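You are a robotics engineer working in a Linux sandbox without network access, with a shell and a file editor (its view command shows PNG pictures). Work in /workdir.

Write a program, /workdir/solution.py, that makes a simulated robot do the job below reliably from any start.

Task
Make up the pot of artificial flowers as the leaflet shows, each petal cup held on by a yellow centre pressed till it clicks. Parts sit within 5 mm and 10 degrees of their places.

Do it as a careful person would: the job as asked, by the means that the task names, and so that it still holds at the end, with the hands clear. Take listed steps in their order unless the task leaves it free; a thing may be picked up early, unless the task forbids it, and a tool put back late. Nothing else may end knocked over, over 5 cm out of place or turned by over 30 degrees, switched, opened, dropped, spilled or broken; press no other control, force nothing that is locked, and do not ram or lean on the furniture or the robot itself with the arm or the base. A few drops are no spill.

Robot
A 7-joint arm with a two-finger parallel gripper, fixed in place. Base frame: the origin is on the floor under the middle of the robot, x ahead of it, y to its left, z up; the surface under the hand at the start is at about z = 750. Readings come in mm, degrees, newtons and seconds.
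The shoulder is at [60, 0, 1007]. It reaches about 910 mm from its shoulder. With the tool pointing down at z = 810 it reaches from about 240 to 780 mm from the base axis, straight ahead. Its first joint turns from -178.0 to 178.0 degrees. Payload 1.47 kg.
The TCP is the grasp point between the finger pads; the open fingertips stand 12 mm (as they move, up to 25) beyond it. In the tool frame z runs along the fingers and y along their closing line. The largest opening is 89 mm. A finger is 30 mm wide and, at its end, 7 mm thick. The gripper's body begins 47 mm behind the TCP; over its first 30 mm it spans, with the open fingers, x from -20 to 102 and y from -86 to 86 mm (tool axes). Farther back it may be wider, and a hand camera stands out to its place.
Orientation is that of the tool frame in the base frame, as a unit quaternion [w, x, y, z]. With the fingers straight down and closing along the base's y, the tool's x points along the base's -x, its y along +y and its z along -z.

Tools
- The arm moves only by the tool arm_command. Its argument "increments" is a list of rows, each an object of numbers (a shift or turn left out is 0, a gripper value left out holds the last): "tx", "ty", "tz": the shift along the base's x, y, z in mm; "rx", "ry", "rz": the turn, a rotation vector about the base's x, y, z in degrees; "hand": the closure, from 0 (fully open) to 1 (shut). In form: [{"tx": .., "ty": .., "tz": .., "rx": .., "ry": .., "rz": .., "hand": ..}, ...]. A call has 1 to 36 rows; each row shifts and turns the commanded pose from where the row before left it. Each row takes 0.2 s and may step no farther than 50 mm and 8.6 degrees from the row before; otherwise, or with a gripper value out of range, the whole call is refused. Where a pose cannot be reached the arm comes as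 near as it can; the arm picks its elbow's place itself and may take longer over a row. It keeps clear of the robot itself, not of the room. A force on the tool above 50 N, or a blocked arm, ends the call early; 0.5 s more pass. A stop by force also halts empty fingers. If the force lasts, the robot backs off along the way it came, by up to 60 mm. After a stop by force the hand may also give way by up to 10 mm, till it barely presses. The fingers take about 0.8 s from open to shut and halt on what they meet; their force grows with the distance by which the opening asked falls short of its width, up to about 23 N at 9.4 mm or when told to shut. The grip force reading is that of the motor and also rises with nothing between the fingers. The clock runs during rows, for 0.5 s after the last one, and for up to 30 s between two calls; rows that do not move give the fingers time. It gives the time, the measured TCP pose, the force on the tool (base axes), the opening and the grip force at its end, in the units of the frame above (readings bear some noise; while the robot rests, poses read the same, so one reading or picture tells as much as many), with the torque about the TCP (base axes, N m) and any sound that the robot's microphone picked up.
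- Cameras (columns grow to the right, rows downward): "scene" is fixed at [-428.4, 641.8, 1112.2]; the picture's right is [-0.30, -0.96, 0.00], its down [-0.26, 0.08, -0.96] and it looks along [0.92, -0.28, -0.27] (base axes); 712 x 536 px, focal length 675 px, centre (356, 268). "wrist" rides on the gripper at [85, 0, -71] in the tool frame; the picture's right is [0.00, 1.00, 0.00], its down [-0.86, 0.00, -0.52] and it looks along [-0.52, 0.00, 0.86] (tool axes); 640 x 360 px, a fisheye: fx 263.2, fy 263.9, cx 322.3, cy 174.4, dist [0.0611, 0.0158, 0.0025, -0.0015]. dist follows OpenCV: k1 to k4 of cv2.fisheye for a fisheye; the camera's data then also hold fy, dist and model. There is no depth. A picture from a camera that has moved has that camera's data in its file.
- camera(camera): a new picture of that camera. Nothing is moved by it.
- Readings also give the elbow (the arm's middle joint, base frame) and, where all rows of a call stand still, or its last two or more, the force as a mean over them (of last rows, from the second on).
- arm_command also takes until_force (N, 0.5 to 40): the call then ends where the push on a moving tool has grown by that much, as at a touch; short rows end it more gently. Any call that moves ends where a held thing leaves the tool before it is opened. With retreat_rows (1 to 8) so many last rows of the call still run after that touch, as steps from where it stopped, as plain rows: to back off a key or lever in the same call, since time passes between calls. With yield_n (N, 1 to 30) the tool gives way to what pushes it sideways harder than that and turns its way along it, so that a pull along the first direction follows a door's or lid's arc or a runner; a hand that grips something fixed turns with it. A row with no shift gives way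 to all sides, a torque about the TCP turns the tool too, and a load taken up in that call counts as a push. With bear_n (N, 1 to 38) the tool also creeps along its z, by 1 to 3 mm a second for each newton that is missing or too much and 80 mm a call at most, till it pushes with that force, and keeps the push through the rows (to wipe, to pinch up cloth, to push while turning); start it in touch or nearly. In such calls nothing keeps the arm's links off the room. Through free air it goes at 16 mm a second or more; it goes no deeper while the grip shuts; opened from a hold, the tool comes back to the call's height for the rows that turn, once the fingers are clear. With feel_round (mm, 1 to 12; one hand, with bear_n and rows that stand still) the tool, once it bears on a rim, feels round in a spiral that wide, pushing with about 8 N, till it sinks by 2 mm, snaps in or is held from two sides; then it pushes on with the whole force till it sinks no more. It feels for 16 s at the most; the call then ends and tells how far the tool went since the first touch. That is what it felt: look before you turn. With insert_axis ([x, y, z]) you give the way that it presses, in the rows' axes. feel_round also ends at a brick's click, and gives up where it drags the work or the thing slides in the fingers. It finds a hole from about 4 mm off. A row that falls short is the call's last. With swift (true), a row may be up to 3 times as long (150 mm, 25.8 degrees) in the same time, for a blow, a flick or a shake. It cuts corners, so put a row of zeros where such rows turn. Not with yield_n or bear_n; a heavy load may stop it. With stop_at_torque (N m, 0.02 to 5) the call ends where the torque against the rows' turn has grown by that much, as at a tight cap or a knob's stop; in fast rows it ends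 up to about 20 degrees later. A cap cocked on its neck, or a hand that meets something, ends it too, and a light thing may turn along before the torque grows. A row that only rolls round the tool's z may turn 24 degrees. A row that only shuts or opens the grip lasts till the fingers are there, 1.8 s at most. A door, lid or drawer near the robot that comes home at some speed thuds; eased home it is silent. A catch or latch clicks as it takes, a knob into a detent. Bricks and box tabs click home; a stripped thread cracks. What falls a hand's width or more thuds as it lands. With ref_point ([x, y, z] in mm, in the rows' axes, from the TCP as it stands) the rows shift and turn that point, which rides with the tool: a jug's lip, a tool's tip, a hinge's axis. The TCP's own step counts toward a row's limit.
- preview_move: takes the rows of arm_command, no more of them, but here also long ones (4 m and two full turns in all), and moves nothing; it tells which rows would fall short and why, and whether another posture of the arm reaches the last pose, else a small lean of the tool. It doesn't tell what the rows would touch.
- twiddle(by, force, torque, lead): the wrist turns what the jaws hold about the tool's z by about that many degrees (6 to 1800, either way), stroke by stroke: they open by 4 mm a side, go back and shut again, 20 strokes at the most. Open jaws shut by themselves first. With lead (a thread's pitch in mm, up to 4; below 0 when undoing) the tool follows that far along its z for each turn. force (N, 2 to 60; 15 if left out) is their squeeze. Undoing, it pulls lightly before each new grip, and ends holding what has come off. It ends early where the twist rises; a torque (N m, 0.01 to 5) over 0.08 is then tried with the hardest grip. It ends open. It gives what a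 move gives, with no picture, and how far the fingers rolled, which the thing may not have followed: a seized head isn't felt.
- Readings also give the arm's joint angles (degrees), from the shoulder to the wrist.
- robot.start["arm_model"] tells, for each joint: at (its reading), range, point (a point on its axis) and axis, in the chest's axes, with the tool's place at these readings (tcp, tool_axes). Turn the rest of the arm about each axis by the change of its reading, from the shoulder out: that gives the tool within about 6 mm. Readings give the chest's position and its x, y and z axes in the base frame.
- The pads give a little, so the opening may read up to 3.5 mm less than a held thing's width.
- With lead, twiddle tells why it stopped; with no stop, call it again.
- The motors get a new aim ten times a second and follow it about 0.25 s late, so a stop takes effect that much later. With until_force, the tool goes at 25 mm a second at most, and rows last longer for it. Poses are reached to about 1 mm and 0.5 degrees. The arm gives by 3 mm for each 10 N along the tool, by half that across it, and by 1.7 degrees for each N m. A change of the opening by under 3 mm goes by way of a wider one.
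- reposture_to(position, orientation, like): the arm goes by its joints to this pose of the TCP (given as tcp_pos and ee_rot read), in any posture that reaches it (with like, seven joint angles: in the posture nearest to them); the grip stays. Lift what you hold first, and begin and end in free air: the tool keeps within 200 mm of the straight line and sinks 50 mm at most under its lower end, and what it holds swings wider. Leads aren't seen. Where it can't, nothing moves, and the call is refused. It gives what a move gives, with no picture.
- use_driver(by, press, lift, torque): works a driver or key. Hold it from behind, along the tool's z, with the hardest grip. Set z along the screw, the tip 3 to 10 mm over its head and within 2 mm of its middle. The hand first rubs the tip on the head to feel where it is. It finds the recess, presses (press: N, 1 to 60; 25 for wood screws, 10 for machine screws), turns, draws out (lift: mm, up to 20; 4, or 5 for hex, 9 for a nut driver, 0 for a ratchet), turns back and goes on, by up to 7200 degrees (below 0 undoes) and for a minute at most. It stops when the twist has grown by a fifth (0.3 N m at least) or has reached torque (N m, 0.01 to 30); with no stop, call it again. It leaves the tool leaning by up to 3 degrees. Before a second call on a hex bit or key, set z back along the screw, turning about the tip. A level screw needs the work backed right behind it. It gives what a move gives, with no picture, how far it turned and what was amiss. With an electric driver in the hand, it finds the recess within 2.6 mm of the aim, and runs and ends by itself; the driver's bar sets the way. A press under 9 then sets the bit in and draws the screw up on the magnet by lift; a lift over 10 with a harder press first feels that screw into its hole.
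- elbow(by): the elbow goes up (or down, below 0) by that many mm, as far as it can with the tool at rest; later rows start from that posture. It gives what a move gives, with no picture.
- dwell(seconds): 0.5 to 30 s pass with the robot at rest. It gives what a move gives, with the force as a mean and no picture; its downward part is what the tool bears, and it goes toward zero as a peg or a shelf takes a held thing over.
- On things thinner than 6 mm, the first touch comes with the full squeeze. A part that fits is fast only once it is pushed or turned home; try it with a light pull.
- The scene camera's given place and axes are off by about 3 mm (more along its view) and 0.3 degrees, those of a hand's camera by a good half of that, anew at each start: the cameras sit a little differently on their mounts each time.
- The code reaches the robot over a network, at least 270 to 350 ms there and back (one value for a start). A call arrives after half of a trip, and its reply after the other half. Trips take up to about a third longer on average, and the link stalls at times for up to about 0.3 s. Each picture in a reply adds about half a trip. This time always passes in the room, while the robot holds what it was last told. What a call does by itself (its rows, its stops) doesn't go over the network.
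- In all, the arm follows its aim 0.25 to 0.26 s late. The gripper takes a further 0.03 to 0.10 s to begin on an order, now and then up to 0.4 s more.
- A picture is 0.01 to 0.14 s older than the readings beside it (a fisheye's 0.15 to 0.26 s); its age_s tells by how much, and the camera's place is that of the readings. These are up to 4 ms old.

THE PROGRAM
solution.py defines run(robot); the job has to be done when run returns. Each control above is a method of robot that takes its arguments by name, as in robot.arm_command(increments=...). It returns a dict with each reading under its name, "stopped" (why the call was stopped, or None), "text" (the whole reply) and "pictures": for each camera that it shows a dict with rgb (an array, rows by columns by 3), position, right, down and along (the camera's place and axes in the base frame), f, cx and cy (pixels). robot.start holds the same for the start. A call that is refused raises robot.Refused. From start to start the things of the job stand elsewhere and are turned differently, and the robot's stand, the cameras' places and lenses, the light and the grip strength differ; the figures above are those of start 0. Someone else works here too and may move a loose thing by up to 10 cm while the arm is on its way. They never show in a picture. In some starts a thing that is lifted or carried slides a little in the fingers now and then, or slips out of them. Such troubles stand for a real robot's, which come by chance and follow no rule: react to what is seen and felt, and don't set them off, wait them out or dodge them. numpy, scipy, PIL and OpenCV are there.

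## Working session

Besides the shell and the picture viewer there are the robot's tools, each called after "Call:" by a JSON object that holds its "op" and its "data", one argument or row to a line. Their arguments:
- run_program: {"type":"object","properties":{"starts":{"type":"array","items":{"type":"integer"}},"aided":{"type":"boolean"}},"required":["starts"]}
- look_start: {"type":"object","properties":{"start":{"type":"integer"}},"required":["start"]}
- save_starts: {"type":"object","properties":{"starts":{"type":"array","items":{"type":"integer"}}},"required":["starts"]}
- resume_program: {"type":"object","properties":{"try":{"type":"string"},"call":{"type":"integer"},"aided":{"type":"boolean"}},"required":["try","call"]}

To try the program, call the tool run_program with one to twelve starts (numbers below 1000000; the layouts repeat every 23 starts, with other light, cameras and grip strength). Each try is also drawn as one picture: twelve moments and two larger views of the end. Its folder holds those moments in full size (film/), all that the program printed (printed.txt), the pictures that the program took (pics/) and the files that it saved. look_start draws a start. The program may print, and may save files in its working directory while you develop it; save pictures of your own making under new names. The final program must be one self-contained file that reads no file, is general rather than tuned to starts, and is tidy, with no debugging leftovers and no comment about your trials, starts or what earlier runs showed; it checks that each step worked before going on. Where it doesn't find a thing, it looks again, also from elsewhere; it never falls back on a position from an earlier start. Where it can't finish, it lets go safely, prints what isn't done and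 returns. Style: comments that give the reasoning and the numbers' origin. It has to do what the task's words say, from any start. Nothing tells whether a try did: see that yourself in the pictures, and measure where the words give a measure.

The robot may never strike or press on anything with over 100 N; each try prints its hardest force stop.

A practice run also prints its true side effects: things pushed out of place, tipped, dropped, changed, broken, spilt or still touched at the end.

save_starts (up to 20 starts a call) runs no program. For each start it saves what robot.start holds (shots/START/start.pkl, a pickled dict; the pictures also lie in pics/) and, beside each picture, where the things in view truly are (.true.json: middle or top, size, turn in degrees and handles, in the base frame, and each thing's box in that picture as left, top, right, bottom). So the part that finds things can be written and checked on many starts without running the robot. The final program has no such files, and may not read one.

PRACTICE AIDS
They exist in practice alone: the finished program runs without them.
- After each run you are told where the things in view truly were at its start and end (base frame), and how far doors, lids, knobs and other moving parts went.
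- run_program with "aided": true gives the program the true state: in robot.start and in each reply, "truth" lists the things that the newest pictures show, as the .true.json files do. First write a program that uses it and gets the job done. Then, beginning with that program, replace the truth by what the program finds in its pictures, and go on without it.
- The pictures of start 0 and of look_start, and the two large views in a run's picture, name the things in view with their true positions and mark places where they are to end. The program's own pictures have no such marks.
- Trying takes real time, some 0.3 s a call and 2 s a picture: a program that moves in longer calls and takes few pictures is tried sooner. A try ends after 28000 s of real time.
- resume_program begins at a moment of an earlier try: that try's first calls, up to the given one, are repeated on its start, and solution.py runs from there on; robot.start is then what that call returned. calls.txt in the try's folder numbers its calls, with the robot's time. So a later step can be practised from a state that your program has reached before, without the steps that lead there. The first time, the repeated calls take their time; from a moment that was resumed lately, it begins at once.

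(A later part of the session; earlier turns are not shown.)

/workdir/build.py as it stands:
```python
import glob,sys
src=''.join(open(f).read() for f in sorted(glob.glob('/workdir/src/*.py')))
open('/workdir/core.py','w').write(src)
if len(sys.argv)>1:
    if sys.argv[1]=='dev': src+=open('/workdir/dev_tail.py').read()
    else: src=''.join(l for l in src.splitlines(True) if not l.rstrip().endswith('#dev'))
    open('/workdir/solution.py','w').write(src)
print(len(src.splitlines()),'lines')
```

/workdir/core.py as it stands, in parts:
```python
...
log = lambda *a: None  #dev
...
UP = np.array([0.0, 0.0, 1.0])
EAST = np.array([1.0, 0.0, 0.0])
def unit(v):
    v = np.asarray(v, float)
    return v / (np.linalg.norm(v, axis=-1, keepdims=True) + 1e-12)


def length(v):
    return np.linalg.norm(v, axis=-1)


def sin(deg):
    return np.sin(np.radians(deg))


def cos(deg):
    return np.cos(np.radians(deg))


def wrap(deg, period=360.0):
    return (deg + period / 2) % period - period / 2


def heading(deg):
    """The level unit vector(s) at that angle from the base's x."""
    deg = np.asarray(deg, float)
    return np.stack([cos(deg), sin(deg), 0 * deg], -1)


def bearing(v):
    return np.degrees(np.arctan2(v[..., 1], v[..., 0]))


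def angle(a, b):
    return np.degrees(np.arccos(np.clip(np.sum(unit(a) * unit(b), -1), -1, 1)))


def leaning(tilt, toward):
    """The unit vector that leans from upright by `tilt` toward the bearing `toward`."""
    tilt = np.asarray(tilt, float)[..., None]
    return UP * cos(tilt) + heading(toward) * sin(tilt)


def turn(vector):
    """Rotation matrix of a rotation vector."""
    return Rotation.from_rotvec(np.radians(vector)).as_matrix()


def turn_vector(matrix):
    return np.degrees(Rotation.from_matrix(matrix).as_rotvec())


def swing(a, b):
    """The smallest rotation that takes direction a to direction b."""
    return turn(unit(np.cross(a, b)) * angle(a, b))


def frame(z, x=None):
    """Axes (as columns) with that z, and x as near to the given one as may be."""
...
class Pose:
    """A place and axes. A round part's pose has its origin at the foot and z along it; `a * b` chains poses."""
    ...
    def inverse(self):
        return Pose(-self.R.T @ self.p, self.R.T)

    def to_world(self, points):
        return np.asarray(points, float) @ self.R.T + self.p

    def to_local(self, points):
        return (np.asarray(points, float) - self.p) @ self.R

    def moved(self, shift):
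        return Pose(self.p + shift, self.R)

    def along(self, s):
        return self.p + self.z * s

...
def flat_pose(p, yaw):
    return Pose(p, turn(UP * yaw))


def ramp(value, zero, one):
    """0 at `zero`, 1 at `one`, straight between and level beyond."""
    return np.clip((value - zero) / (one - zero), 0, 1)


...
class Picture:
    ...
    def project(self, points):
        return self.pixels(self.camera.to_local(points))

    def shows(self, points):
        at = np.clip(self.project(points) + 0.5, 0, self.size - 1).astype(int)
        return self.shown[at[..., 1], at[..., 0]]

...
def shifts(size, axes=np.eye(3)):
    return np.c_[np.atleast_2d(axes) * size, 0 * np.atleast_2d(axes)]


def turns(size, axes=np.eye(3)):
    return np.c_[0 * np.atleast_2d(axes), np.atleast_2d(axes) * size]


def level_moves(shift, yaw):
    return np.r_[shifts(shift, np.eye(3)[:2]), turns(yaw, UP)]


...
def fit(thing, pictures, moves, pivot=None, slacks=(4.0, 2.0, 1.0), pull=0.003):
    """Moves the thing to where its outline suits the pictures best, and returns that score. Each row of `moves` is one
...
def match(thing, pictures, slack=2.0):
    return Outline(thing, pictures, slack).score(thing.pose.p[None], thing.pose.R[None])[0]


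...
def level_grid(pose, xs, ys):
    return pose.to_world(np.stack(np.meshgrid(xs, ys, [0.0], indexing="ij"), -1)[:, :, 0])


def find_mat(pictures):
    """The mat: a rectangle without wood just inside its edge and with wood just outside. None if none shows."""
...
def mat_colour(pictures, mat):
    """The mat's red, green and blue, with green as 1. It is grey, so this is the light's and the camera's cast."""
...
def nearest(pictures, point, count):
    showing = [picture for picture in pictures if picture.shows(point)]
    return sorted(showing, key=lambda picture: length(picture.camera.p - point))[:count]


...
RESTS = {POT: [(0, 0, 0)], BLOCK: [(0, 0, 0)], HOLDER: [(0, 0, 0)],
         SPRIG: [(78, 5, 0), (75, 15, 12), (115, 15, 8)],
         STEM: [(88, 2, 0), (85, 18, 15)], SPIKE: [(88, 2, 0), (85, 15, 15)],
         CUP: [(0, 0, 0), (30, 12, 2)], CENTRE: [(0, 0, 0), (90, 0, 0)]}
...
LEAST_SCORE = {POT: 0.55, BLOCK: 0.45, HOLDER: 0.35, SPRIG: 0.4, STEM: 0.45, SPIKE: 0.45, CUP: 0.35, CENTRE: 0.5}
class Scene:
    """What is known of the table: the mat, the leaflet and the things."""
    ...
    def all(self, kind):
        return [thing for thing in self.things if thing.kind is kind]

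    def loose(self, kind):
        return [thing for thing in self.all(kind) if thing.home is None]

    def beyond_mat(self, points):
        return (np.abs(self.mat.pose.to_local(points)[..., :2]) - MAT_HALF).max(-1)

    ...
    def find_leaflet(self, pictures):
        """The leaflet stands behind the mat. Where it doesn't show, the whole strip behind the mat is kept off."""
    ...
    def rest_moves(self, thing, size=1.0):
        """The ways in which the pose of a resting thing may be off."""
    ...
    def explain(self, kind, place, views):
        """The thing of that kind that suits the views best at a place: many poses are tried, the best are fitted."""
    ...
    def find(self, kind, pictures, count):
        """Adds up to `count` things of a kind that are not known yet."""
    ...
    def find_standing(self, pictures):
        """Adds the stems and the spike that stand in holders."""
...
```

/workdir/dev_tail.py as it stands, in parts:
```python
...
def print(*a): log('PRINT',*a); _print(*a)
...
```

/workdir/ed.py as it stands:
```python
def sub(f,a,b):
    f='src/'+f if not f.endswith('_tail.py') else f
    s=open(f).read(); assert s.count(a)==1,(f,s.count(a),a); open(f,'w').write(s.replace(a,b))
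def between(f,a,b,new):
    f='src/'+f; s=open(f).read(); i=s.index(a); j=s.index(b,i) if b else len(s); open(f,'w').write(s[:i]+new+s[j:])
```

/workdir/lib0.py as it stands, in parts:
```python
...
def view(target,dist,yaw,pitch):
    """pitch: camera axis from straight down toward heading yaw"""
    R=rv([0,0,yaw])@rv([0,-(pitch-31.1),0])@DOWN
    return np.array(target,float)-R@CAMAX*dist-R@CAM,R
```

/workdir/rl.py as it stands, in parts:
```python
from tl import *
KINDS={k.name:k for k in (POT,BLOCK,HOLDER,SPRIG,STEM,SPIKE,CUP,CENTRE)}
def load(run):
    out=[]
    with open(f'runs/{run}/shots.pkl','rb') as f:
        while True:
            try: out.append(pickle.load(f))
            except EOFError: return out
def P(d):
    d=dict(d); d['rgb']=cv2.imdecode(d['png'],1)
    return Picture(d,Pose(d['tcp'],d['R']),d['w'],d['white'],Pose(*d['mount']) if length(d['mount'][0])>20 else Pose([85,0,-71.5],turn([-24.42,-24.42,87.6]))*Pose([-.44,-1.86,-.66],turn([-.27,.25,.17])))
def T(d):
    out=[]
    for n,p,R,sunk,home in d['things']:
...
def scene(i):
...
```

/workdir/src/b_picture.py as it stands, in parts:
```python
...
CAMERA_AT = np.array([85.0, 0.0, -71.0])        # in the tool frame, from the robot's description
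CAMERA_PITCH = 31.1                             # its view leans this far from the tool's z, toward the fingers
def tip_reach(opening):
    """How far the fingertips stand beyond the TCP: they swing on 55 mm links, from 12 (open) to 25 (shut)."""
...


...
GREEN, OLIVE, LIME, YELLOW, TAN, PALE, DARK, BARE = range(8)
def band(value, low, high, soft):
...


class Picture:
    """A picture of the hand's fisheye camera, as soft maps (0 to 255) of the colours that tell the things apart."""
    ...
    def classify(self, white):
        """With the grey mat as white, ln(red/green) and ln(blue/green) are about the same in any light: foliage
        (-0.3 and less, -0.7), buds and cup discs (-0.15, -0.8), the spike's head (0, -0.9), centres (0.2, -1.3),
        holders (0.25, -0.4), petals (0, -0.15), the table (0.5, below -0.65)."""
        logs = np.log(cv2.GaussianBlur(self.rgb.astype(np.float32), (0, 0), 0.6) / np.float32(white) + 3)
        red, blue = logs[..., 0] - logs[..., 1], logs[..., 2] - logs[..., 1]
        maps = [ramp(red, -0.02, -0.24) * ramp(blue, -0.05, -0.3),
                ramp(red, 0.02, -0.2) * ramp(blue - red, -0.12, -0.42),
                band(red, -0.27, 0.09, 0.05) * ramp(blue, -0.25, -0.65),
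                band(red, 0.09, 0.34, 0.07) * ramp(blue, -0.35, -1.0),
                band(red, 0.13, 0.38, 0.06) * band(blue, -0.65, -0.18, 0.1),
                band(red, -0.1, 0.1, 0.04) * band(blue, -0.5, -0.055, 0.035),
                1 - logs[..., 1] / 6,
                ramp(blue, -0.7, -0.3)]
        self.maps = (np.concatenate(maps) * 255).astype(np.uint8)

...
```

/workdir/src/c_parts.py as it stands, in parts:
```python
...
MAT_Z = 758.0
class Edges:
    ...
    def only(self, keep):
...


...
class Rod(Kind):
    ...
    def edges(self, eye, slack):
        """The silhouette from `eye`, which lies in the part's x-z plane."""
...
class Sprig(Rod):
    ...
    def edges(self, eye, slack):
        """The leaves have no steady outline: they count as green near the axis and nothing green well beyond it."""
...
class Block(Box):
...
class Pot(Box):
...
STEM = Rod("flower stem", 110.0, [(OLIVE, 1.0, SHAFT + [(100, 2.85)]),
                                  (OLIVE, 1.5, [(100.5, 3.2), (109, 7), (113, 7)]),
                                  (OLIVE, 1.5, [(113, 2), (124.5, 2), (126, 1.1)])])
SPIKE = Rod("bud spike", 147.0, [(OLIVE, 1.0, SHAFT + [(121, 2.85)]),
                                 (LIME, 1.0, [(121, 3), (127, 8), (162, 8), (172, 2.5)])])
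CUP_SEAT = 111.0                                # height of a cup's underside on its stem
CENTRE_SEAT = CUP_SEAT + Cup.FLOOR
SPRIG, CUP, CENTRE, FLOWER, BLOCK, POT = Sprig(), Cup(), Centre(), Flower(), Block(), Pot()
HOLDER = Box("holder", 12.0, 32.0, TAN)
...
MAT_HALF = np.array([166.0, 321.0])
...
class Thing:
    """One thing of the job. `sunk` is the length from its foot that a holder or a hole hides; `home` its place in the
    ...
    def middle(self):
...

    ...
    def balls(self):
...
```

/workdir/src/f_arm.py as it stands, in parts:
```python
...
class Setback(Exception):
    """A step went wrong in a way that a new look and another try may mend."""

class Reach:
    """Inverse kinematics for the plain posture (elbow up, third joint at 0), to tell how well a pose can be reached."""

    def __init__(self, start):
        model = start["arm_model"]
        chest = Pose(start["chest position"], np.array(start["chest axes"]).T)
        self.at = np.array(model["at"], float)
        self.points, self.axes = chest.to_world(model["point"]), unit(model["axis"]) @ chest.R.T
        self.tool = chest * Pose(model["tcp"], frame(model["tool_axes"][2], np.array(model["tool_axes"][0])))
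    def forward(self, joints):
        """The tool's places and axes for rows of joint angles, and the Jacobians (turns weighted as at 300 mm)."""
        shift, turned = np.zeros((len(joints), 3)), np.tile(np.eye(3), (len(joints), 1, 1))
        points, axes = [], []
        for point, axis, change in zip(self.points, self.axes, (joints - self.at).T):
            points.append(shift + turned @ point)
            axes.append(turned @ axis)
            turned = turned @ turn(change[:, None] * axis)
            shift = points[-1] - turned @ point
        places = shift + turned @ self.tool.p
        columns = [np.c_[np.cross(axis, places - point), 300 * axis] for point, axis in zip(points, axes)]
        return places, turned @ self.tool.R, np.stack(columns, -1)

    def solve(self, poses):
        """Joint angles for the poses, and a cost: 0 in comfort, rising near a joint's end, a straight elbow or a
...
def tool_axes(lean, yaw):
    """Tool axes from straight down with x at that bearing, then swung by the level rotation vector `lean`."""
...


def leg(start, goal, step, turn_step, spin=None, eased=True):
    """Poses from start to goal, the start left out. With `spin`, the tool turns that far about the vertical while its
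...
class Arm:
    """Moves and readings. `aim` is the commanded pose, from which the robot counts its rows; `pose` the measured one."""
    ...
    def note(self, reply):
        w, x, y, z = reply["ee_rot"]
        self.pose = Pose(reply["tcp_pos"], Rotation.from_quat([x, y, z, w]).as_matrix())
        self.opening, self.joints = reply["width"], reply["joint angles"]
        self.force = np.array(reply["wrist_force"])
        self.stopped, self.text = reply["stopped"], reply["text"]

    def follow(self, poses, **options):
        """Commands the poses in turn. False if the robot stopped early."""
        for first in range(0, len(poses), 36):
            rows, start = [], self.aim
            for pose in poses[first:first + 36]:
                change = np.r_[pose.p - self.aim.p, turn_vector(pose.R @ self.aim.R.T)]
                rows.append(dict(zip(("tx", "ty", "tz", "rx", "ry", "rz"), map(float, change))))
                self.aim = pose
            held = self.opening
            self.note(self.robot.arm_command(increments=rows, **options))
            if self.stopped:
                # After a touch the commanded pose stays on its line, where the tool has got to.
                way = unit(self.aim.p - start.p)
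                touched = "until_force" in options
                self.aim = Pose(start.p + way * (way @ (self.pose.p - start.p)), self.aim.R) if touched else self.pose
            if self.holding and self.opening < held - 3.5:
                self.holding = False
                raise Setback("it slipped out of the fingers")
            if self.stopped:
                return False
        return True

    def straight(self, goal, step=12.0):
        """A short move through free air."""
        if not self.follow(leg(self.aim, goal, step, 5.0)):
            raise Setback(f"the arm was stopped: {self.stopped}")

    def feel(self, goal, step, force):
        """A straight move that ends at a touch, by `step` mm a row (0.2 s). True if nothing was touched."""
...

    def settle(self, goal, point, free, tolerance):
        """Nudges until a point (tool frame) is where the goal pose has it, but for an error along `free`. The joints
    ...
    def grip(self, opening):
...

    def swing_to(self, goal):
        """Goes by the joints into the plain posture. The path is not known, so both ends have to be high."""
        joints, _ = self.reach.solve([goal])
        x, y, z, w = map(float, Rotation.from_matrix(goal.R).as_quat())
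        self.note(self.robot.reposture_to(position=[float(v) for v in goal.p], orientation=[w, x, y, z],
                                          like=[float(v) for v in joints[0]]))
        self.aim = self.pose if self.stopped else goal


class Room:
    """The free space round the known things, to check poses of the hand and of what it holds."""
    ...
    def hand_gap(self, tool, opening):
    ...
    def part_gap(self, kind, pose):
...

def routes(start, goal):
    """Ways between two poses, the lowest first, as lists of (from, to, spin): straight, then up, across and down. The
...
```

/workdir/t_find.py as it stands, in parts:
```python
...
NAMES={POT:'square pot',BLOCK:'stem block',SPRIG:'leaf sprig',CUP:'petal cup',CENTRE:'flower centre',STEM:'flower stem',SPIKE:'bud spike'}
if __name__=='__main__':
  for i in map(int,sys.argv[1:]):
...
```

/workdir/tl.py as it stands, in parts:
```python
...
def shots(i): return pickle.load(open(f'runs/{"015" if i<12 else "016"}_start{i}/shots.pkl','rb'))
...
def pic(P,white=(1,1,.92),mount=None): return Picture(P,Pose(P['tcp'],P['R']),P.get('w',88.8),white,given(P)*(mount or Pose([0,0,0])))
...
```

View /workdir/v/a.png

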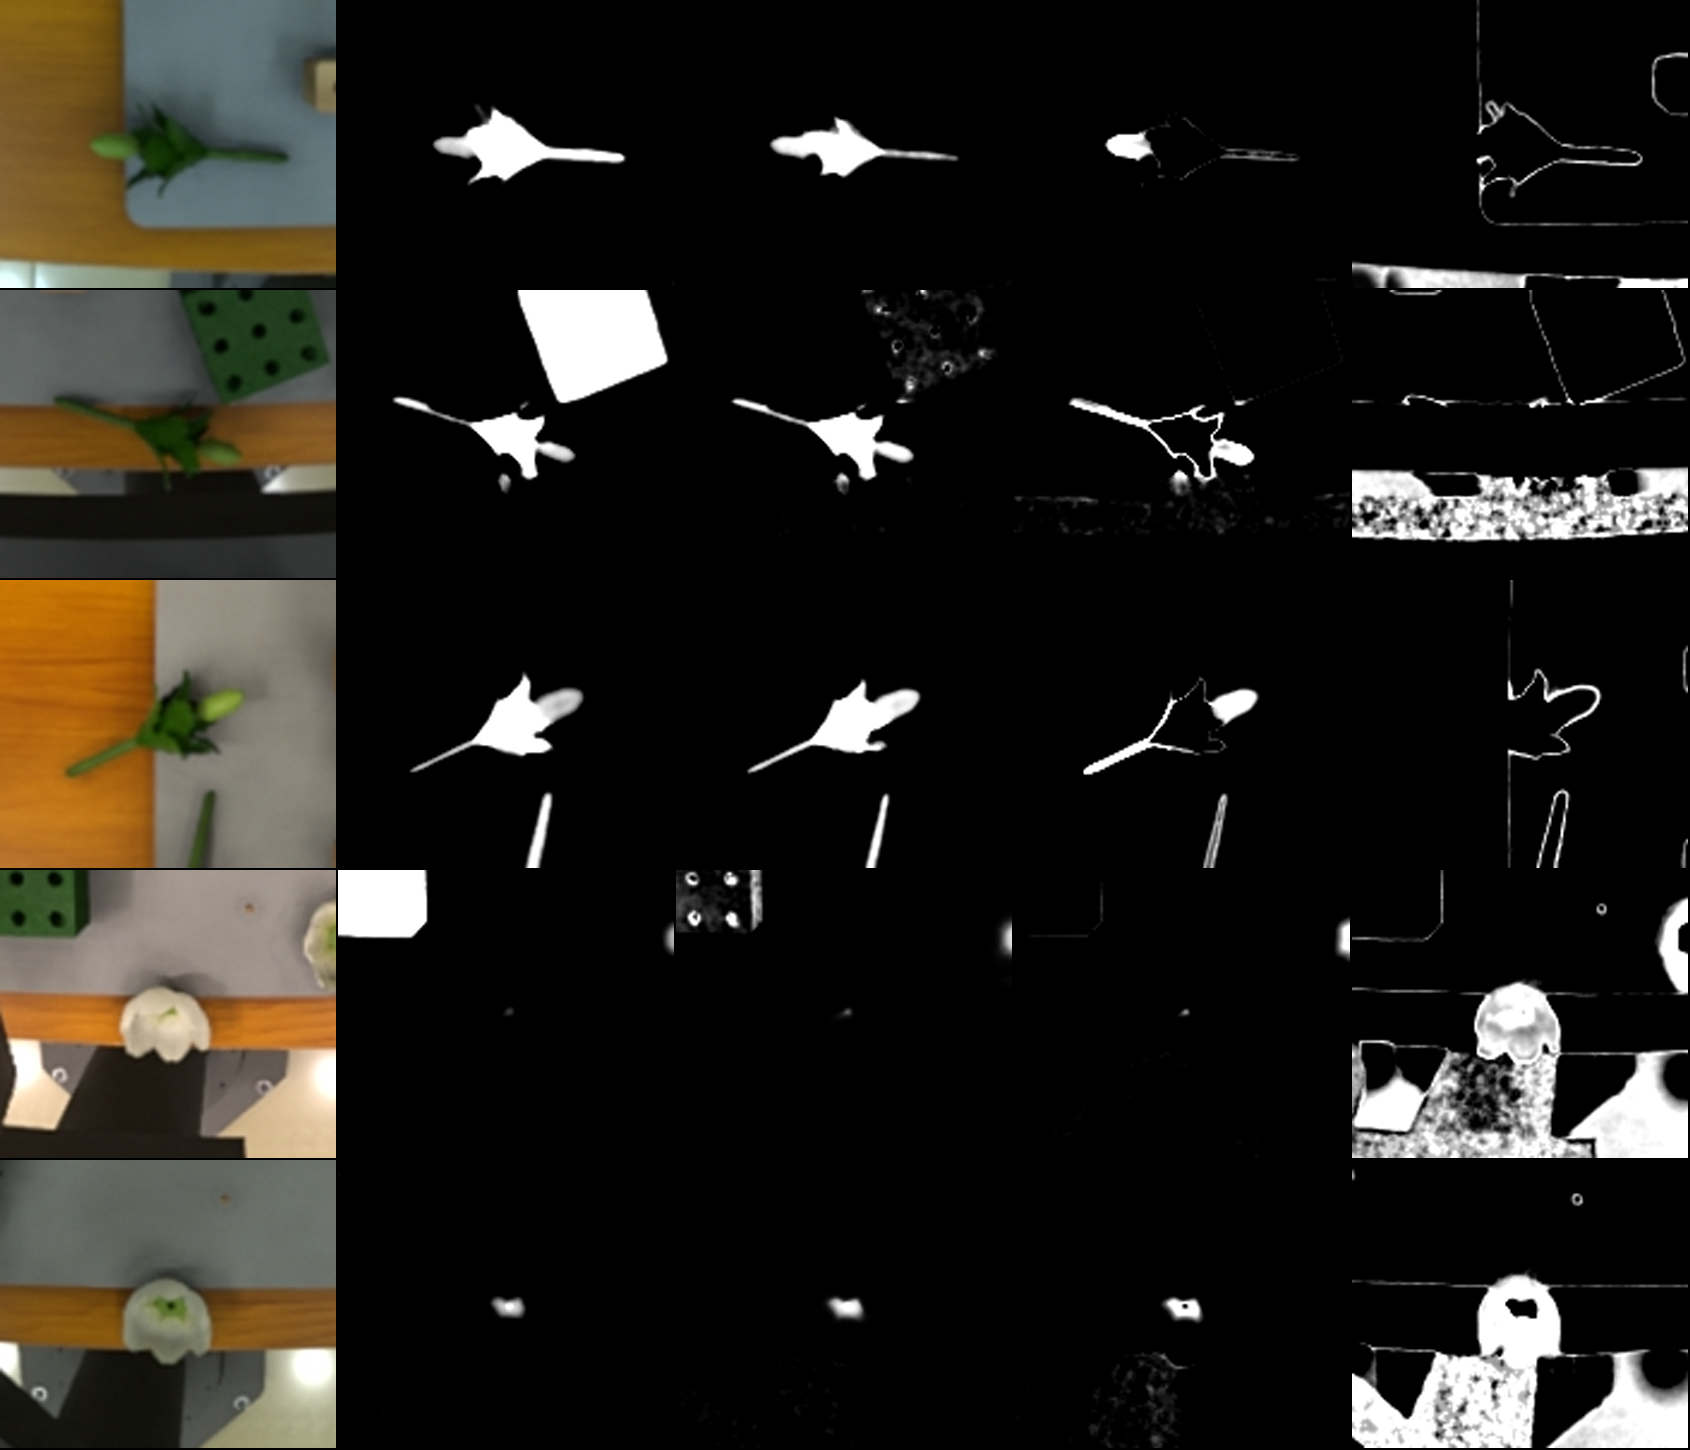

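```bash
cd /workdir && python - <<'EOF'
from rl import *
def rb(p,w,X):
    logs=np.log(cv2.GaussianBlur(p.rgb.astype(np.float32),(0,0),.6)/np.float32(w)+3)
    X=X[p.shows(X)]; a=np.round(p.project(X)).astype(int); l=logs[a[:,1],a[:,0]]
    return np.c_[l[:,0]-l[:,1],l[:,2]-l[:,1]]
for i in range(23):
    S=shots(i); sc=scene(i); w=mat_colour([pic(S[0])],sc.mat); ps=[pic(s,w) for s in S]
    out=[]
    def stat(things,loc):
        v=np.concatenate([rb(p,w,t.pose.to_world(loc)) for t in things for p in nearest(ps,t.middle,2)])
        v=v[v[:,0]<-.08]; r=v[:,1]/v[:,0]
        return '%5.2f %5.2f  r %.2f %.2f %.2f |'%(*np.median(v,0),*np.percentile(r,[10,50,90]))
    print(i,stat([t for t in sc.all(SPRIG) if sc.beyond_mat(t.pose.p)<-20],np.arange(8,40.)[:,None]*UP),stat(sc.all(STEM),np.arange(104,113.)[:,None]*UP),
      stat(sc.all(BLOCK),np.array([[x,y,34.] for x in (-10,10) for y in range(-25,25,3)])),stat(sc.all(POT),np.array([[x,y,60.] for x in (-35,35) for y in range(-25,25,3)])))
EOF
```

```text
0 -0.28 -0.71  r 2.44 2.57 2.77 | -0.28 -0.83  r 2.66 2.91 3.84 | -0.52 -0.66  r 1.24 1.28 1.32 | -0.38 -0.62  r 1.50 1.61 1.72 |
1 -0.28 -0.79  r 2.48 2.74 3.60 | -0.29 -0.87  r 2.63 3.14 3.45 | -0.55 -0.72  r 1.26 1.31 1.37 | -0.39 -0.63  r 1.59 1.68 1.79 |
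2 -0.25 -0.65  r 2.37 2.61 2.87 | -0.26 -0.91  r 2.70 3.61 4.08 | -0.50 -0.64  r 1.26 1.30 1.35 | -0.33 -0.57  r 1.66 1.74 1.86 |
3 -0.27 -0.66  r 2.35 2.46 2.74 | -0.30 -0.91  r 2.65 2.96 3.43 | -0.56 -0.72  r 1.24 1.31 1.38 | -0.38 -0.62  r 1.59 1.65 1.73 |
4 -0.29 -0.73  r 2.14 2.52 2.79 | -0.30 -0.90  r 2.59 3.06 3.52 | -0.54 -0.70  r 1.24 1.31 1.35 | -0.31 -0.52  r 1.56 1.63 1.73 |
5 -0.29 -0.83  r 2.32 2.89 4.22 | -0.27 -0.82  r 2.57 2.92 4.03 | -0.51 -0.67  r 1.29 1.34 1.39 | -0.34 -0.55  r 1.57 1.63 1.71 |
6 -0.29 -0.74  r 2.42 2.54 2.72 | -0.29 -0.82  r 2.55 2.84 3.23 | -0.54 -0.69  r 1.22 1.26 1.32 | -0.37 -0.58  r 1.51 1.59 1.70 |
7 -0.27 -0.69  r 2.33 2.52 4.06 | -0.28 -0.84  r 2.58 2.90 3.27 | -0.54 -0.69  r 1.24 1.28 1.33 | -0.30 -0.51  r 1.55 1.65 1.75 |
8 -0.26 -0.63  r 2.30 2.54 2.97 | -0.30 -0.88  r 2.53 2.99 3.52 | -0.53 -0.72  r 1.30 1.38 1.43 | -0.38 -0.66  r 1.59 1.73 1.87 |
9 -0.28 -0.57  r 1.66 2.05 2.17 | -0.32 -0.74  r 2.19 2.40 2.61 | -0.57 -0.65  r 1.11 1.14 1.19 | -0.39 -0.55  r 1.33 1.40 1.49 |
10 -0.26 -0.67  r 2.43 2.62 2.84 | -0.27 -0.79  r 2.48 2.81 3.52 | -0.52 -0.69  r 1.26 1.31 1.35 | -0.37 -0.63  r 1.62 1.71 1.82 |
11 -0.27 -0.92  r 2.98 3.38 3.73 | -0.28 -1.08  r 2.87 3.63 5.29 | -0.54 -0.82  r 1.43 1.53 1.61 | -0.33 -0.67  r 1.75 1.94 2.22 |
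12 -0.29 -0.76  r 2.47 2.62 2.85 | -0.28 -0.88  r 2.52 3.00 3.75 | -0.53 -0.72  r 1.27 1.34 1.42 | -0.33 -0.57  r 1.59 1.69 1.80 |
13 -0.27 -0.69  r 2.41 2.58 2.79 | -0.27 -0.81  r 2.56 3.02 3.64 | -0.51 -0.67  r 1.25 1.31 1.36 | -0.34 -0.58  r 1.60 1.67 1.77 |
14 -0.27 -0.73  r 2.50 2.67 3.71 | -0.31 -0.85  r 2.46 2.74 3.13 | -0.55 -0.74  r 1.29 1.35 1.42 | -0.40 -0.60  r 1.43 1.50 1.63 |
15 -0.27 -0.62  r 2.11 2.29 2.66 | -0.30 -0.84  r 2.54 2.72 3.29 | -0.55 -0.68  r 1.20 1.25 1.29 | -0.31 -0.53  r 1.51 1.62 1.74 |
16 -0.27 -0.67  r 2.32 2.45 2.70 | -0.30 -0.79  r 2.40 2.77 3.17 | -0.51 -0.67  r 1.25 1.29 1.35 | -0.37 -0.57  r 1.48 1.54 1.66 |
17 -0.28 -0.79  r 2.59 2.86 3.14 | -0.29 -0.84  r 2.57 3.12 3.76 | -0.52 -0.71  r 1.30 1.36 1.41 | -0.32 -0.52  r 1.54 1.63 1.75 |
18 -0.28 -0.74  r 2.48 2.66 2.93 | -0.29 -0.71  r 2.33 2.66 3.31 | -0.50 -0.65  r 1.27 1.31 1.35 | -0.35 -0.54  r 1.52 1.58 1.65 |
19 -0.27 -0.69  r 2.42 2.56 2.69 | -0.30 -0.86  r 2.35 2.85 3.43 | -0.53 -0.69  r 1.24 1.29 1.33 | -0.38 -0.59  r 1.50 1.55 1.64 |
20 -0.28 -0.76  r 2.37 2.61 3.18 | -0.31 -0.85  r 2.28 2.68 3.49 | -0.53 -0.71  r 1.29 1.33 1.37 | -0.39 -0.59  r 1.45 1.52 1.62 |
21 -0.31 -0.73  r 2.37 2.46 2.61 | -0.31 -0.79  r 2.32 2.57 2.78 | -0.57 -0.68  r 1.14 1.19 1.23 | -0.40 -0.62  r 1.45 1.54 1.65 |
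22 -0.28 -0.67  r 2.07 2.30 2.70 | -0.32 -1.00  r 2.55 3.12 3.58 | -0.59 -0.75  r 1.20 1.25 1.31 | -0.39 -0.65  r 1.56 1.67 1.78 |
```

```bash
cd /workdir && python - <<'EOF'
from ed import *
between('b_picture.py','        """With the grey mat as white','                band(red, -0.27','''        """With the grey mat as white, ln(red/green) and ln(blue/green) are about the same in any light: stalks
        (-0.3, -0.75), the block (-0.55, -0.7), buds and cup discs (-0.15, -0.8), the spike's head (0, -0.9), centres
        (0.2, -1.3), holders (0.25, -0.4), petals (0, -0.15), the table (0.5, below -0.65). OLIVE is the green of the
        stalks without that of the block: it goes by the ratio of the two, which blur leaves alone."""
        logs = np.log(cv2.GaussianBlur(self.rgb.astype(np.float32), (0, 0), 0.6) / np.float32(white) + 3)
        red, blue = logs[..., 0] - logs[..., 1], logs[..., 2] - logs[..., 1]
        green = ramp(red, -0.02, -0.24) * ramp(blue, -0.05, -0.3)
        maps = [green,
                green * ramp(blue / np.minimum(red, -0.02), 1.45, 2.05),
''')
between('f_arm.py','            held = self.opening\n','            if self.stopped:\n                # After','''            self.note(self.robot.arm_command(increments=rows, **options))
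''')
sub('f_arm.py','''            if self.holding and self.opening < held - 3.5:
                self.holding = False
                raise Setback("it slipped out of the fingers")
            if self.stopped:
                return False
''','''            self.check_hold()
            if self.stopped:
                return False
''')
sub('f_arm.py','''    def straight(self''','''    def check_hold(self):
        """The thinnest thing to hold is a 4 mm pin, and the pads give by up to 3.5 mm on it."""
        if self.holding and self.opening < 1.5:
            self.holding = False
            raise Setback("it slipped out of the fingers")

    def straight(self''')
sub('f_arm.py','''        self.aim = self.pose if self.stopped else goal
''','''        self.aim = self.pose if self.stopped else goal
        self.check_hold()
''')
EOF
cat > src/g_worker.py <<'EOF'


# ---------------------------------------------------------------------------------------------------------- handling

class Hold:
    """A way to hold a part. The pads pinch it `height` above its foot, where it is `width` wide; that point lies
    `across` from the pads' middle line and `depth` from their tips. The foot points `slant` degrees off the fingers'
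    direction, toward the camera. The fingers come and go `play` wider than the part."""

    def __init__(self, height, width, slant, across, depth, play, cost):
        self.height, self.width, self.play, self.cost = height, width, play, cost
        self.pinch = np.array([across, 0, tip_reach(width) - depth])
        foot = np.array([sin(slant), 0, cos(slant)])
        self.pose = Pose(self.pinch + foot * height, frame(-foot, np.array([cos(slant), 0, -sin(slant)])))
        self.name = (height, slant, across, depth, play)  #dev


def holds(height, width, slants, acrosses, depth, cost=0.0):
    """Holds at one height. The first slant and offset are the best liked, and ample play is liked better than little."""
    return [Hold(height, width, slant, across, depth, play, cost + 0.3 * i + 0.4 * j + 0.8 * k)
            for i, slant in enumerate(slants) for j, across in enumerate(acrosses) for k, play in enumerate((14, 8))]


# To be put in, a part is held near its top, so that the fingers stay above what is in the pot already, and with its foot
# in the camera's view. A centre is pinched by its last 8 mm alone: deeper, the fingers would catch in the cup.
HOLDS = {
    BLOCK: holds(28, 58, (0,), (0, 10, -10), 6),
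    SPRIG: holds(95, 12, (45, 55, 35, 65), (7, 0), 7),
    STEM: holds(110, 14, (0, 15, -15), (0,), 12) + holds(110, 14, (50, 60, 40), (-12,), 4, 1.0),
    SPIKE: holds(155, 15, (0, 15, -15), (0,), 9) + holds(150, 15, (50, 60, 40), (-12,), 4, 1.0),
    CUP: holds(17, 48, (0,), (0,), 10) + holds(17, 48, (-10, -20), (0,), 10, 1.0),
    CENTRE: holds(20, 12.3, (0,), (0,), 3)}
# Holds that serve only to carry a part to a free spot, from where it can be taken as above.
SHIFTING_HOLDS = {
    BLOCK: holds(26, 58, (20, -20), (0,), 10),
    SPRIG: holds(95, 12, (77, 95, 60), (0, 9, -9), 5) + holds(30, 6, (77, 100, 55, 120), (0, -9), 4, 0.3)
    + holds(30, 6, (-77, -100, -55, -120), (0, 9), 4, 0.6) + holds(95, 12, (-77, -95, -60), (0, 9, -9), 5, 0.3)
    + holds(12, 6, (77, -77, 100, -100, 125, -125), (0,), 4, 1.0),
    STEM: holds(110, 14, (88, -88), (0, 10, -10), 5) + holds(65, 6, (88, -88), (0,), 2),
    SPIKE: holds(140, 15, (88, -88), (0, 10, -10), 5),
    CUP: holds(17, 48, (0, 15, -15, 30, -30, 45, -45), (0,), 10),
    CENTRE: holds(18, 12.3, (45, 55, 65), (-11.5,), 4) + holds(18, 12.3, (15, -15, 30, -30), (0,), 6)
    + holds(12, 12.3, (90, -90), (0, 10, -10), 4.5, 1.0)}


def tightness(gap, ample):
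    """The cost of a gap: nothing if it is ample, and infinite under 1 mm."""
    return np.inf if gap < 1 else 5 * ramp(gap, ample, 1) ** 2


def way_out(pose):
    """A standing part comes and goes along itself, a lying one straight up."""
    return pose.z if pose.z[2] > 0.7 else UP


def tools_round(kind, pose, held, step):
    """The tool's poses with a part at `pose`, rolled round the part's axis; `held` is the part in the tool frame. The
    fingers point downward by 20 degrees at the least."""
    if kind.round:
        pose = Pose(pose.p, frame(pose.z, UP if abs(pose.z[2]) < 0.995 else EAST))
    tools = [pose * Pose(0 * UP, turn(UP * roll)) * held.inverse()
             for roll in np.arange(0, 360, step if kind.round else kind.symmetry)]
    return [tool for tool in tools if tool.z[2] < -sin(20)]


class Worker:
    """Looks at things, picks them up and puts them down, clear of all else."""

    def __init__(self, robot):
        self.robot, self.arm = robot, Arm(robot)
        camera = robot.start["pictures"]["wrist"]
        self.mount = self.arm.pose.inverse() * Pose(camera["position"],
                                                    np.array([camera[axis] for axis in ("right", "down", "along")]).T)
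        self.white = np.array([1.0, 1.0, 0.92])         # indoor light, until the mat has been seen
        self.scene = None
        self.held = self.hold = self.in_hand = None     # the thing, how it was taken, its pose in the tool frame
        self.failed_grasps = []

    # ---- moving

    def gap(self, room, tool):
        gap = room.hand_gap(tool, self.arm.opening)
        return min(gap, room.part_gap(self.held.kind, tool * self.in_hand)) if self.held else gap

    def cheapest(self, options, penalty):
        """The best of (cost, tool pose, ...) options, with reach and `penalty(option)` added: (cost, option)."""
        best = (np.inf, None)
        if options:
            costs = np.array([option[0] for option in options]) + self.arm.reach.solve([o[1] for o in options])[1]
            for number in np.argsort(costs):
                if costs[number] >= best[0]:
                    break
                best = min(best, (costs[number] + penalty(options[number]), options[number]), key=lambda b: b[0])
        return best

    def detour(self, tool):
        """A small cost for leaning the tool and for turning it far from how it stands."""
        return angle(tool.z, -UP) / 70 + length(turn_vector(tool.R @ self.arm.aim.R.T)) / 250

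    def clear_route(self, start, goal):
        """The first route that is in reach and 14 mm clear, or near its ends as clear as they are."""
        room = Room(self.scene, [self.held])
        ends = [(end.p, min(self.gap(room, end) - 2, 14)) for end in (start, goal)]
        for route in routes(start, goal):
            poses = [pose for a, b, spin in route for pose in leg(a, b, 12, 5, spin, eased=False)]
            needs = [min([14] + [gap for at, gap in ends if length(pose.p - at) < 130]) for pose in poses]
            if all(self.gap(room, pose) >= need for pose, need in zip(poses, needs)):
                joints, costs = self.arm.reach.solve(poses)
                started = np.isfinite(costs).argmax()
                if np.isfinite(costs[started:]).all() and started < 8 and \
                        np.abs(np.diff(joints[started:], axis=0)).max(initial=0) < 25:
                    return route
        return None

    def travel(self, goal):
        """Goes to a pose by a clear route; where the arm falls short, once more from its plain posture."""
        arm = self.arm
        for _ in range(2):
            route = self.clear_route(arm.aim, goal)
            if route:
                poses = [pose for a, b, spin in route if spin is not None or length(b.p - a.p) > 1
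                         for pose in leg(a, b, 45, 8.3, spin)]
                if not arm.follow(poses + [goal]):
                    raise Setback(f"the arm was stopped: {arm.stopped}")
                if length(arm.pose.p - goal.p) > 2.5:
                    arm.aim = arm.pose
                    if length(arm.pose.p - goal.p) < 15:
                        arm.straight(goal)
                if length(arm.pose.p - goal.p) < 4 and length(turn_vector(arm.pose.R @ goal.R.T)) < 2:
                    return
            log("travel: reposture", bool(route), goal.p, arm.pose.p, arm.joints)  #dev
            self.stand_over(bearing(goal.p))
        raise Setback("there is no clear way there")

    def stand_over(self, toward):
        """Rises above all that is on the table (the leaflet ends at z = 1020) and takes the plain posture, looking down
        on the table at that bearing."""
        arm = self.arm
        arm.aim = arm.pose
        height = 1110 + (self.held.kind.height if self.held else 0) / 2
        if arm.pose.p[2] < height:
            arm.straight(arm.aim.moved(UP * min(height - arm.pose.p[2], 100)), 40)
            level = arm.pose.p[:2] * np.clip(length(arm.pose.p[:2]), 380, 620) / length(arm.pose.p[:2])
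            arm.straight(Pose([*level, height], arm.aim.R), 40)
        arm.swing_to(Pose(heading(toward) * 510 + UP * height, tool_axes(heading(toward - 90) * 24, toward)))

    # ---- looking

    def picture(self):
        """A picture with the arm at rest, since it is a quarter of a second older than the pose read with it."""
        for _ in range(3):
            before = self.arm.pose
            reply = self.robot.camera(camera="wrist")
            self.arm.note(reply)
            if length(self.arm.pose.p - before.p) < 0.4:
                break
            log("picture again", self.arm.pose.p - before.p)  #dev
        self.arm.check_hold()
        return Picture(reply["pictures"]["wrist"], self.arm.pose, self.arm.opening, self.white, self.mount)

    def look(self, target, distance, slant, sides, yaw=None):
        """A picture of a point from about that distance and slant, from one of the bearings `sides`. The point shows
        above the fingers; with a part in them, above that too."""
        pitch = CAMERA_PITCH - (22 if self.held else 8)
        options = []
        for farther, steeper, aside in [(0, 0, 0), (0, 0, 25), (0, 0, -25), (0, 12, 0), (50, 0, 0), (60, 15, 40),
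                                        (60, 15, -40), (130, slant, 0)]:
            for side in sides:
                out = leaning(max(slant - steeper, 0), side + aside)
                for facing in np.arange(0, 360, 30.0):
                    axes = frame(-out, heading(facing)) @ turn([0, pitch, 0])
                    tool = Pose(target + out * (distance + farther) - axes @ CAMERA_AT, axes)
                    cost = farther / 40 + steeper / 12 + abs(aside) / 35 + self.detour(tool)
                    options.append((cost + (0 if yaw is None else abs(wrap(facing - yaw)) / 20), tool))
        room = Room(self.scene, [self.held])
        _, best = self.cheapest(options, lambda option: tightness(self.gap(room, option[1]) - 9, 10))
        if best is None:
            raise Setback("there is no clear place to look from")
        self.travel(best[1])
        return self.picture()

    def survey(self, spread=0.0, shift=0.0):
        """Eight pictures from 330 mm over the mat, in two rows; they overlap so that several show each place."""
        mat, pictures = self.scene.mat.pose, []
        spots = [(-125, y) for y in (300, 100, -100, -300)] + [(125, y) for y in (-300, -100, 100, 300)]
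        if mat.to_local(self.arm.pose.p)[1] < 0:
            spots = [(x, -y) for x, y in spots]
        for x, y in spots:
            options = []
            for lean in (24, 16, 8, 32, 0):
                for inward in (0, 0.15, 0.3, 0.5):
                    axes = tool_axes(heading(mat.yaw - 90) * lean, mat.yaw)
                    at = mat.to_world(np.array([x * (1 + spread), y + shift, 0]) * (1 - inward) + UP * 330)
                    options.append((abs(lean - 24) / 16 + inward * 5, Pose(at - axes @ CAMERA_AT, axes)))
            room = Room(self.scene, [self.held])
            _, best = self.cheapest(options, lambda option: tightness(self.gap(room, option[1]) - 9, 10))
            if best:
                self.travel(best[1])
                pictures.append(self.picture())
        return pictures

    def inspect(self, thing):
        """Fits a loose thing anew in a close picture: a lying one from its side, a cup from above its opening."""
        kind, toward = thing.kind, bearing(thing.pose.z)
        lying = thing.tilt > 45 and kind is not CUP
        if lying and kind is CENTRE:
            return self.inspect_ends(thing)
        sides = toward + np.array([90, -90]) if lying else np.arange(0, 360, 60.0)
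        if kind is CUP and thing.tilt > 15:
            sides = [toward]
        slant = {CUP: min(thing.tilt, 30) + 8, BLOCK: 15, POT: 5}.get(kind, 30)
        picture = self.look(thing.pose.along(kind.height * 0.6), 125 + kind.height * 0.5, slant, sides)
        self.refit(thing, picture, 1.0)

    def inspect_ends(self, centre):
        """A lying centre looks much alike either way round, so it is seen from both ends, for its socket."""
        toward, flipped = bearing(centre.pose.z), Thing(CENTRE, centre.pose * Pose(UP * CENTRE.height, turn(EAST * 180)))
        for side in (toward + 180, toward):
            self.refit(centre, self.look(centre.middle, 135, 45, [side]), 1.0)
        views = centre.views[-2:]
        if fit(flipped, views, self.scene.rest_moves(flipped, 0.7)) > match(centre, views):
            centre.pose = flipped.pose
        log("ends", centre, flipped, match(centre, views))  #dev

    def refit(self, thing, picture, size):
        """Fits a loose thing in a new picture and its last views. If that picture does not bear it out, the thing has
        moved or was mistaken, and is sought round about in that picture alone."""
        scene, kind, before = self.scene, thing.kind, thing.pose
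        thing.views = thing.views[:1] + thing.views[1:][-1:] + [picture]
        moves = scene.rest_moves(thing, size)
        if thing.sunk:
            moves = np.r_[shifts(1.5, np.eye(3)[:2]), turns(0.7, np.eye(3)[:2]), shifts(0.7, UP)]
        fit(thing, thing.views, moves)
        if kind is SPRIG and match(thing, [picture]) < 0.8:
            other = scene.explain(kind, thing.middle, thing.views)
            if other and other.score > thing.score + 0.03 and length(other.middle - thing.middle) < 35:
                thing.pose, thing.score = other.pose, other.score
        log("refit", thing, "moved", thing.pose.p - before.p, "scores", [match(thing, [p]) for p in thing.views])  #dev
        if match(thing, [picture]) < 0.85 * LEAST_SCORE[kind]:
            thing.pose = before
            raise Lost(thing, f"the {kind.name} is no longer where it was")

    # ---- planning

    def placing(self, kind, in_hand, opening, seats, without):
        """The best tool pose that puts a part so held on one of the (cost, pose) seats: (cost, (cost, tool, seat))."""
        room = Room(self.scene, without)
        options = [(cost + angle(tool.z, -UP) / 50 + self.facing_cost(kind, tool, seat), tool, seat)
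                   for cost, seat in seats for tool in tools_round(kind, seat, in_hand, 15.0)]

        def penalty(option):
            _, tool, seat = option
            gap = min(room.hand_gap(tool.moved(way_out(seat) * up), opening) for up in (0, 25, 55))
            return tightness(gap, 10) + (gap >= 1 and self.arm.reach.solve([tool.moved(way_out(seat) * 55)])[1][0])
        return self.cheapest(options, penalty)

    @staticmethod
    def facing_cost(kind, tool, seat):
        """A lying part is laid down with the pads level. From over the pot's middle, the camera sees the head of a
        leaning stem against the plain mat."""
        if seat.z[2] < 0.7:
            return abs(tool.R[2, 1]) * 5
        return angle(tool.R[:, 0], -seat.z * [1, 1, 0]) / 70 if kind in (CUP, CENTRE) and seat.z[2] < 0.999 else 0.0

    def picking(self, thing, choices, afterward=lambda hold: 0.0, without=None):
        """The best grasp of a thing, counting what each hold costs `afterward`: (cost, (cost, tool, hold))."""
        room, options, later = Room(self.scene, [thing, without]), [], {}
        for hold in choices:
            for tool in tools_round(thing.kind, thing.pose, hold.pose, 10.0):
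                tried = sum(length(tool.p - old.p) < 8 and length(turn_vector(tool.R @ old.R.T)) < 25
                            for old in self.failed_grasps)
                options.append((hold.cost + self.detour(tool) + abs(tool.R[2, 1]) * 3 + 3 * tried, tool, hold))

        def penalty(option):
            _, tool, hold = option
            gap = room.hand_gap(tool, hold.width)
            for back in (0, 15, 30, 50):
                if gap >= 1:
                    gap = min(gap, room.hand_gap(tool.moved(-tool.z * back), hold.width + hold.play))
            if gap < 1:
                return np.inf
            if hold not in later:
                later[hold] = afterward(hold)
            return tightness(gap, 8) + later[hold] + self.arm.reach.solve([tool.moved(-tool.z * 50)])[1][0]
        return self.cheapest(options, penalty)

    def free_seats(self, thing):
        """Poses on the mat's freest spots in which a part can rest and be taken again: (cost, pose)."""
        kind, mat = thing.kind, self.scene.mat.pose
        room = Room(self.scene, [thing])
        spots = level_grid(mat, *(np.arange(40 - h, h - 39, 12.0) for h in MAT_HALF)).reshape(-1, 3)
        free = np.minimum(cKDTree(room.balls[:, :2]).query(spots[:, :2])[0], 70)
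        free -= np.abs(length(spots[:, :2]) - 500) / 15
        seats = []
        for _ in range(7):
            spot = spots[free.argmax()]
            free[length(spots - spot) < 55] = -np.inf
            for tilt, _, _ in RESTS[kind] if kind is CENTRE else RESTS[kind][:1]:
                for toward in bearing(-spot) + np.array([0, 35, -35, 70, -70, 105, -105] if tilt else [0]):
                    axes = frame(leaning(tilt, toward), UP if tilt else heading(toward))
                    pose = Pose(spot - axes[:, 2] * kind.height / 2, axes)
                    pose.p[2] += MAT_Z - (pose.to_world(kind.balls[:, :3])[:, 2] - kind.balls[:, 3]).min()
                    cost = tightness(room.part_gap(kind, pose.moved(UP * 12)) - 4, 12)
                    if kind is CENTRE and tilt:
                        # It will have to be taken once more, to be stood up.
                        cost += 5 + abs(wrap(toward - bearing(-spot))) / 50
                    elif cost < np.inf:
                        cost += self.picking(Thing(kind, pose), HOLDS[kind], without=thing)[0]
                    seats.append((cost, pose))
        return sorted((seat for seat in seats if seat[0] < np.inf), key=lambda seat: seat[0])[:16]

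    @staticmethod
    def aligned(kind, tool, in_hand, pose):
        """The tool pose nearest to `tool` that has the part at `pose`, but for a turn that changes nothing."""
        now = tool * in_hand
        turned = swing(now.z, pose.z)
        if not kind.round:
            turned = turn(pose.z * wrap(pose.yaw - bearing(turned @ now.R[:, 0]), kind.symmetry)) @ turned
        return Pose(pose.p - turned @ tool.R @ in_hand.p, turned @ tool.R)

    # ---- taking and leaving

    def grasp(self, thing, tool, hold):
        """Takes a thing, lifts it clear and measures it in the fingers. A last picture from 45 mm off shows whether it
        is still there."""
        arm, kind = self.arm, thing.kind
        arm.grip(hold.width + hold.play)
        self.travel(tool.moved(-tool.z * 45))
        self.refit(thing, self.picture(), 0.5)
        tool = self.aligned(kind, tool, hold.pose, thing.pose)
        near, back = tool.moved(-tool.z * 4), tool.moved(-tool.z * 45)
        self.failed_grasps.append(tool)
        if not arm.feel(back, 3, 3) or not arm.feel(near, 4, 3):
            arm.straight(back)
            raise Setback(f"a finger met something on its way to the {kind.name}")
        arm.settle(near, hold.pinch, tool.z, 1.0)
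        touched = not arm.feel(tool, 1.5, 3) and length(arm.pose.p - tool.p) > 2
        if not touched:
            arm.grip(0)
        log("grasp", hold.name, "width", arm.opening, "force", arm.force, "err", arm.pose.p - tool.p)  #dev
        if touched or abs(arm.opening - hold.width) > 4:
            arm.grip(hold.width + hold.play)
            arm.straight(back)
            raise Setback(f"the fingers missed the {kind.name}")
        self.failed_grasps.pop()
        self.held, self.hold, arm.holding = thing, hold, True
        # Shutting centres the part between the pads and lines it up with them.
        seen = arm.pose.inverse() * thing.pose
        axes = swing(seen.z, seen.z * [1, 0, 1]) @ seen.R
        self.in_hand = Pose(seen.along(hold.height) * [1, 0, 1] - axes[:, 2] * hold.height, axes)
        self.lift()

    def lift(self):
        """Draws the held part out of its holder, or lifts it the way that clears its neighbours best."""
        arm, thing = self.arm, self.held
        way = thing.pose.z * (thing.sunk + 14)
        if not thing.sunk:
            room, ways = Room(self.scene, [thing]), [UP] + list(leaning(40, np.arange(0, 360, 45.0)))
            gaps = [np.mean([min(self.gap(room, arm.aim.moved(way * far)), 6) for far in (12, 25, 40)]) for way in ways]
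            way = ways[np.argmax(gaps - 1.5 * np.sign(np.arange(len(ways))))] * (25 if gaps[0] > 5 else 45)
        thing.sunk, thing.views = 0.0, []
        if not arm.feel(arm.aim.moved(way), 4, 8):
            raise Setback(f"the {thing.kind.name} is caught")

    def measure_held(self, picture):
        """Fits the held part in a picture; False where its foot does not stand out from what is behind it. The camera
        lies in the plane between the pads, so of a slide in that plane it sees only the part across its view."""
        tool, kind, pinch = picture.tool, self.held.kind, picture.tool.to_world(self.hold.pinch)
        y = tool.R[:, 1]
        slide, sideways = unit(np.cross(y, pinch - picture.camera.p)), np.cross(y, (tool * self.in_hand).z)
        tries = []
        for size in (1.0, 5.0):
            moves = np.r_[shifts(0.8 * size, slide), turns(1.5 * size, y), shifts(0.4, y), turns(1.0, sideways)]
            if not kind.round:
                moves = np.r_[moves, turns(1.5, tool.z), shifts(0.5 * size, tool.z)]
            tries.append(Thing(kind, tool * self.in_hand))
            fit(tries[-1], [picture], moves, pinch, (2 + 2 * size, 2.0, 1.0))
        best = tries[1] if tries[1].score > tries[0].score + 0.08 else tries[0]
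        now = tool.inverse() * best.pose
        foot = Thing(kind, best.pose)
        foot.edges = lambda eye, slack: (lambda edges: edges.only(edges.inner[:, 2] < 8))(best.edges(eye, slack))
        shows = match(foot, [picture]) if kind.height > 100 else 1.0
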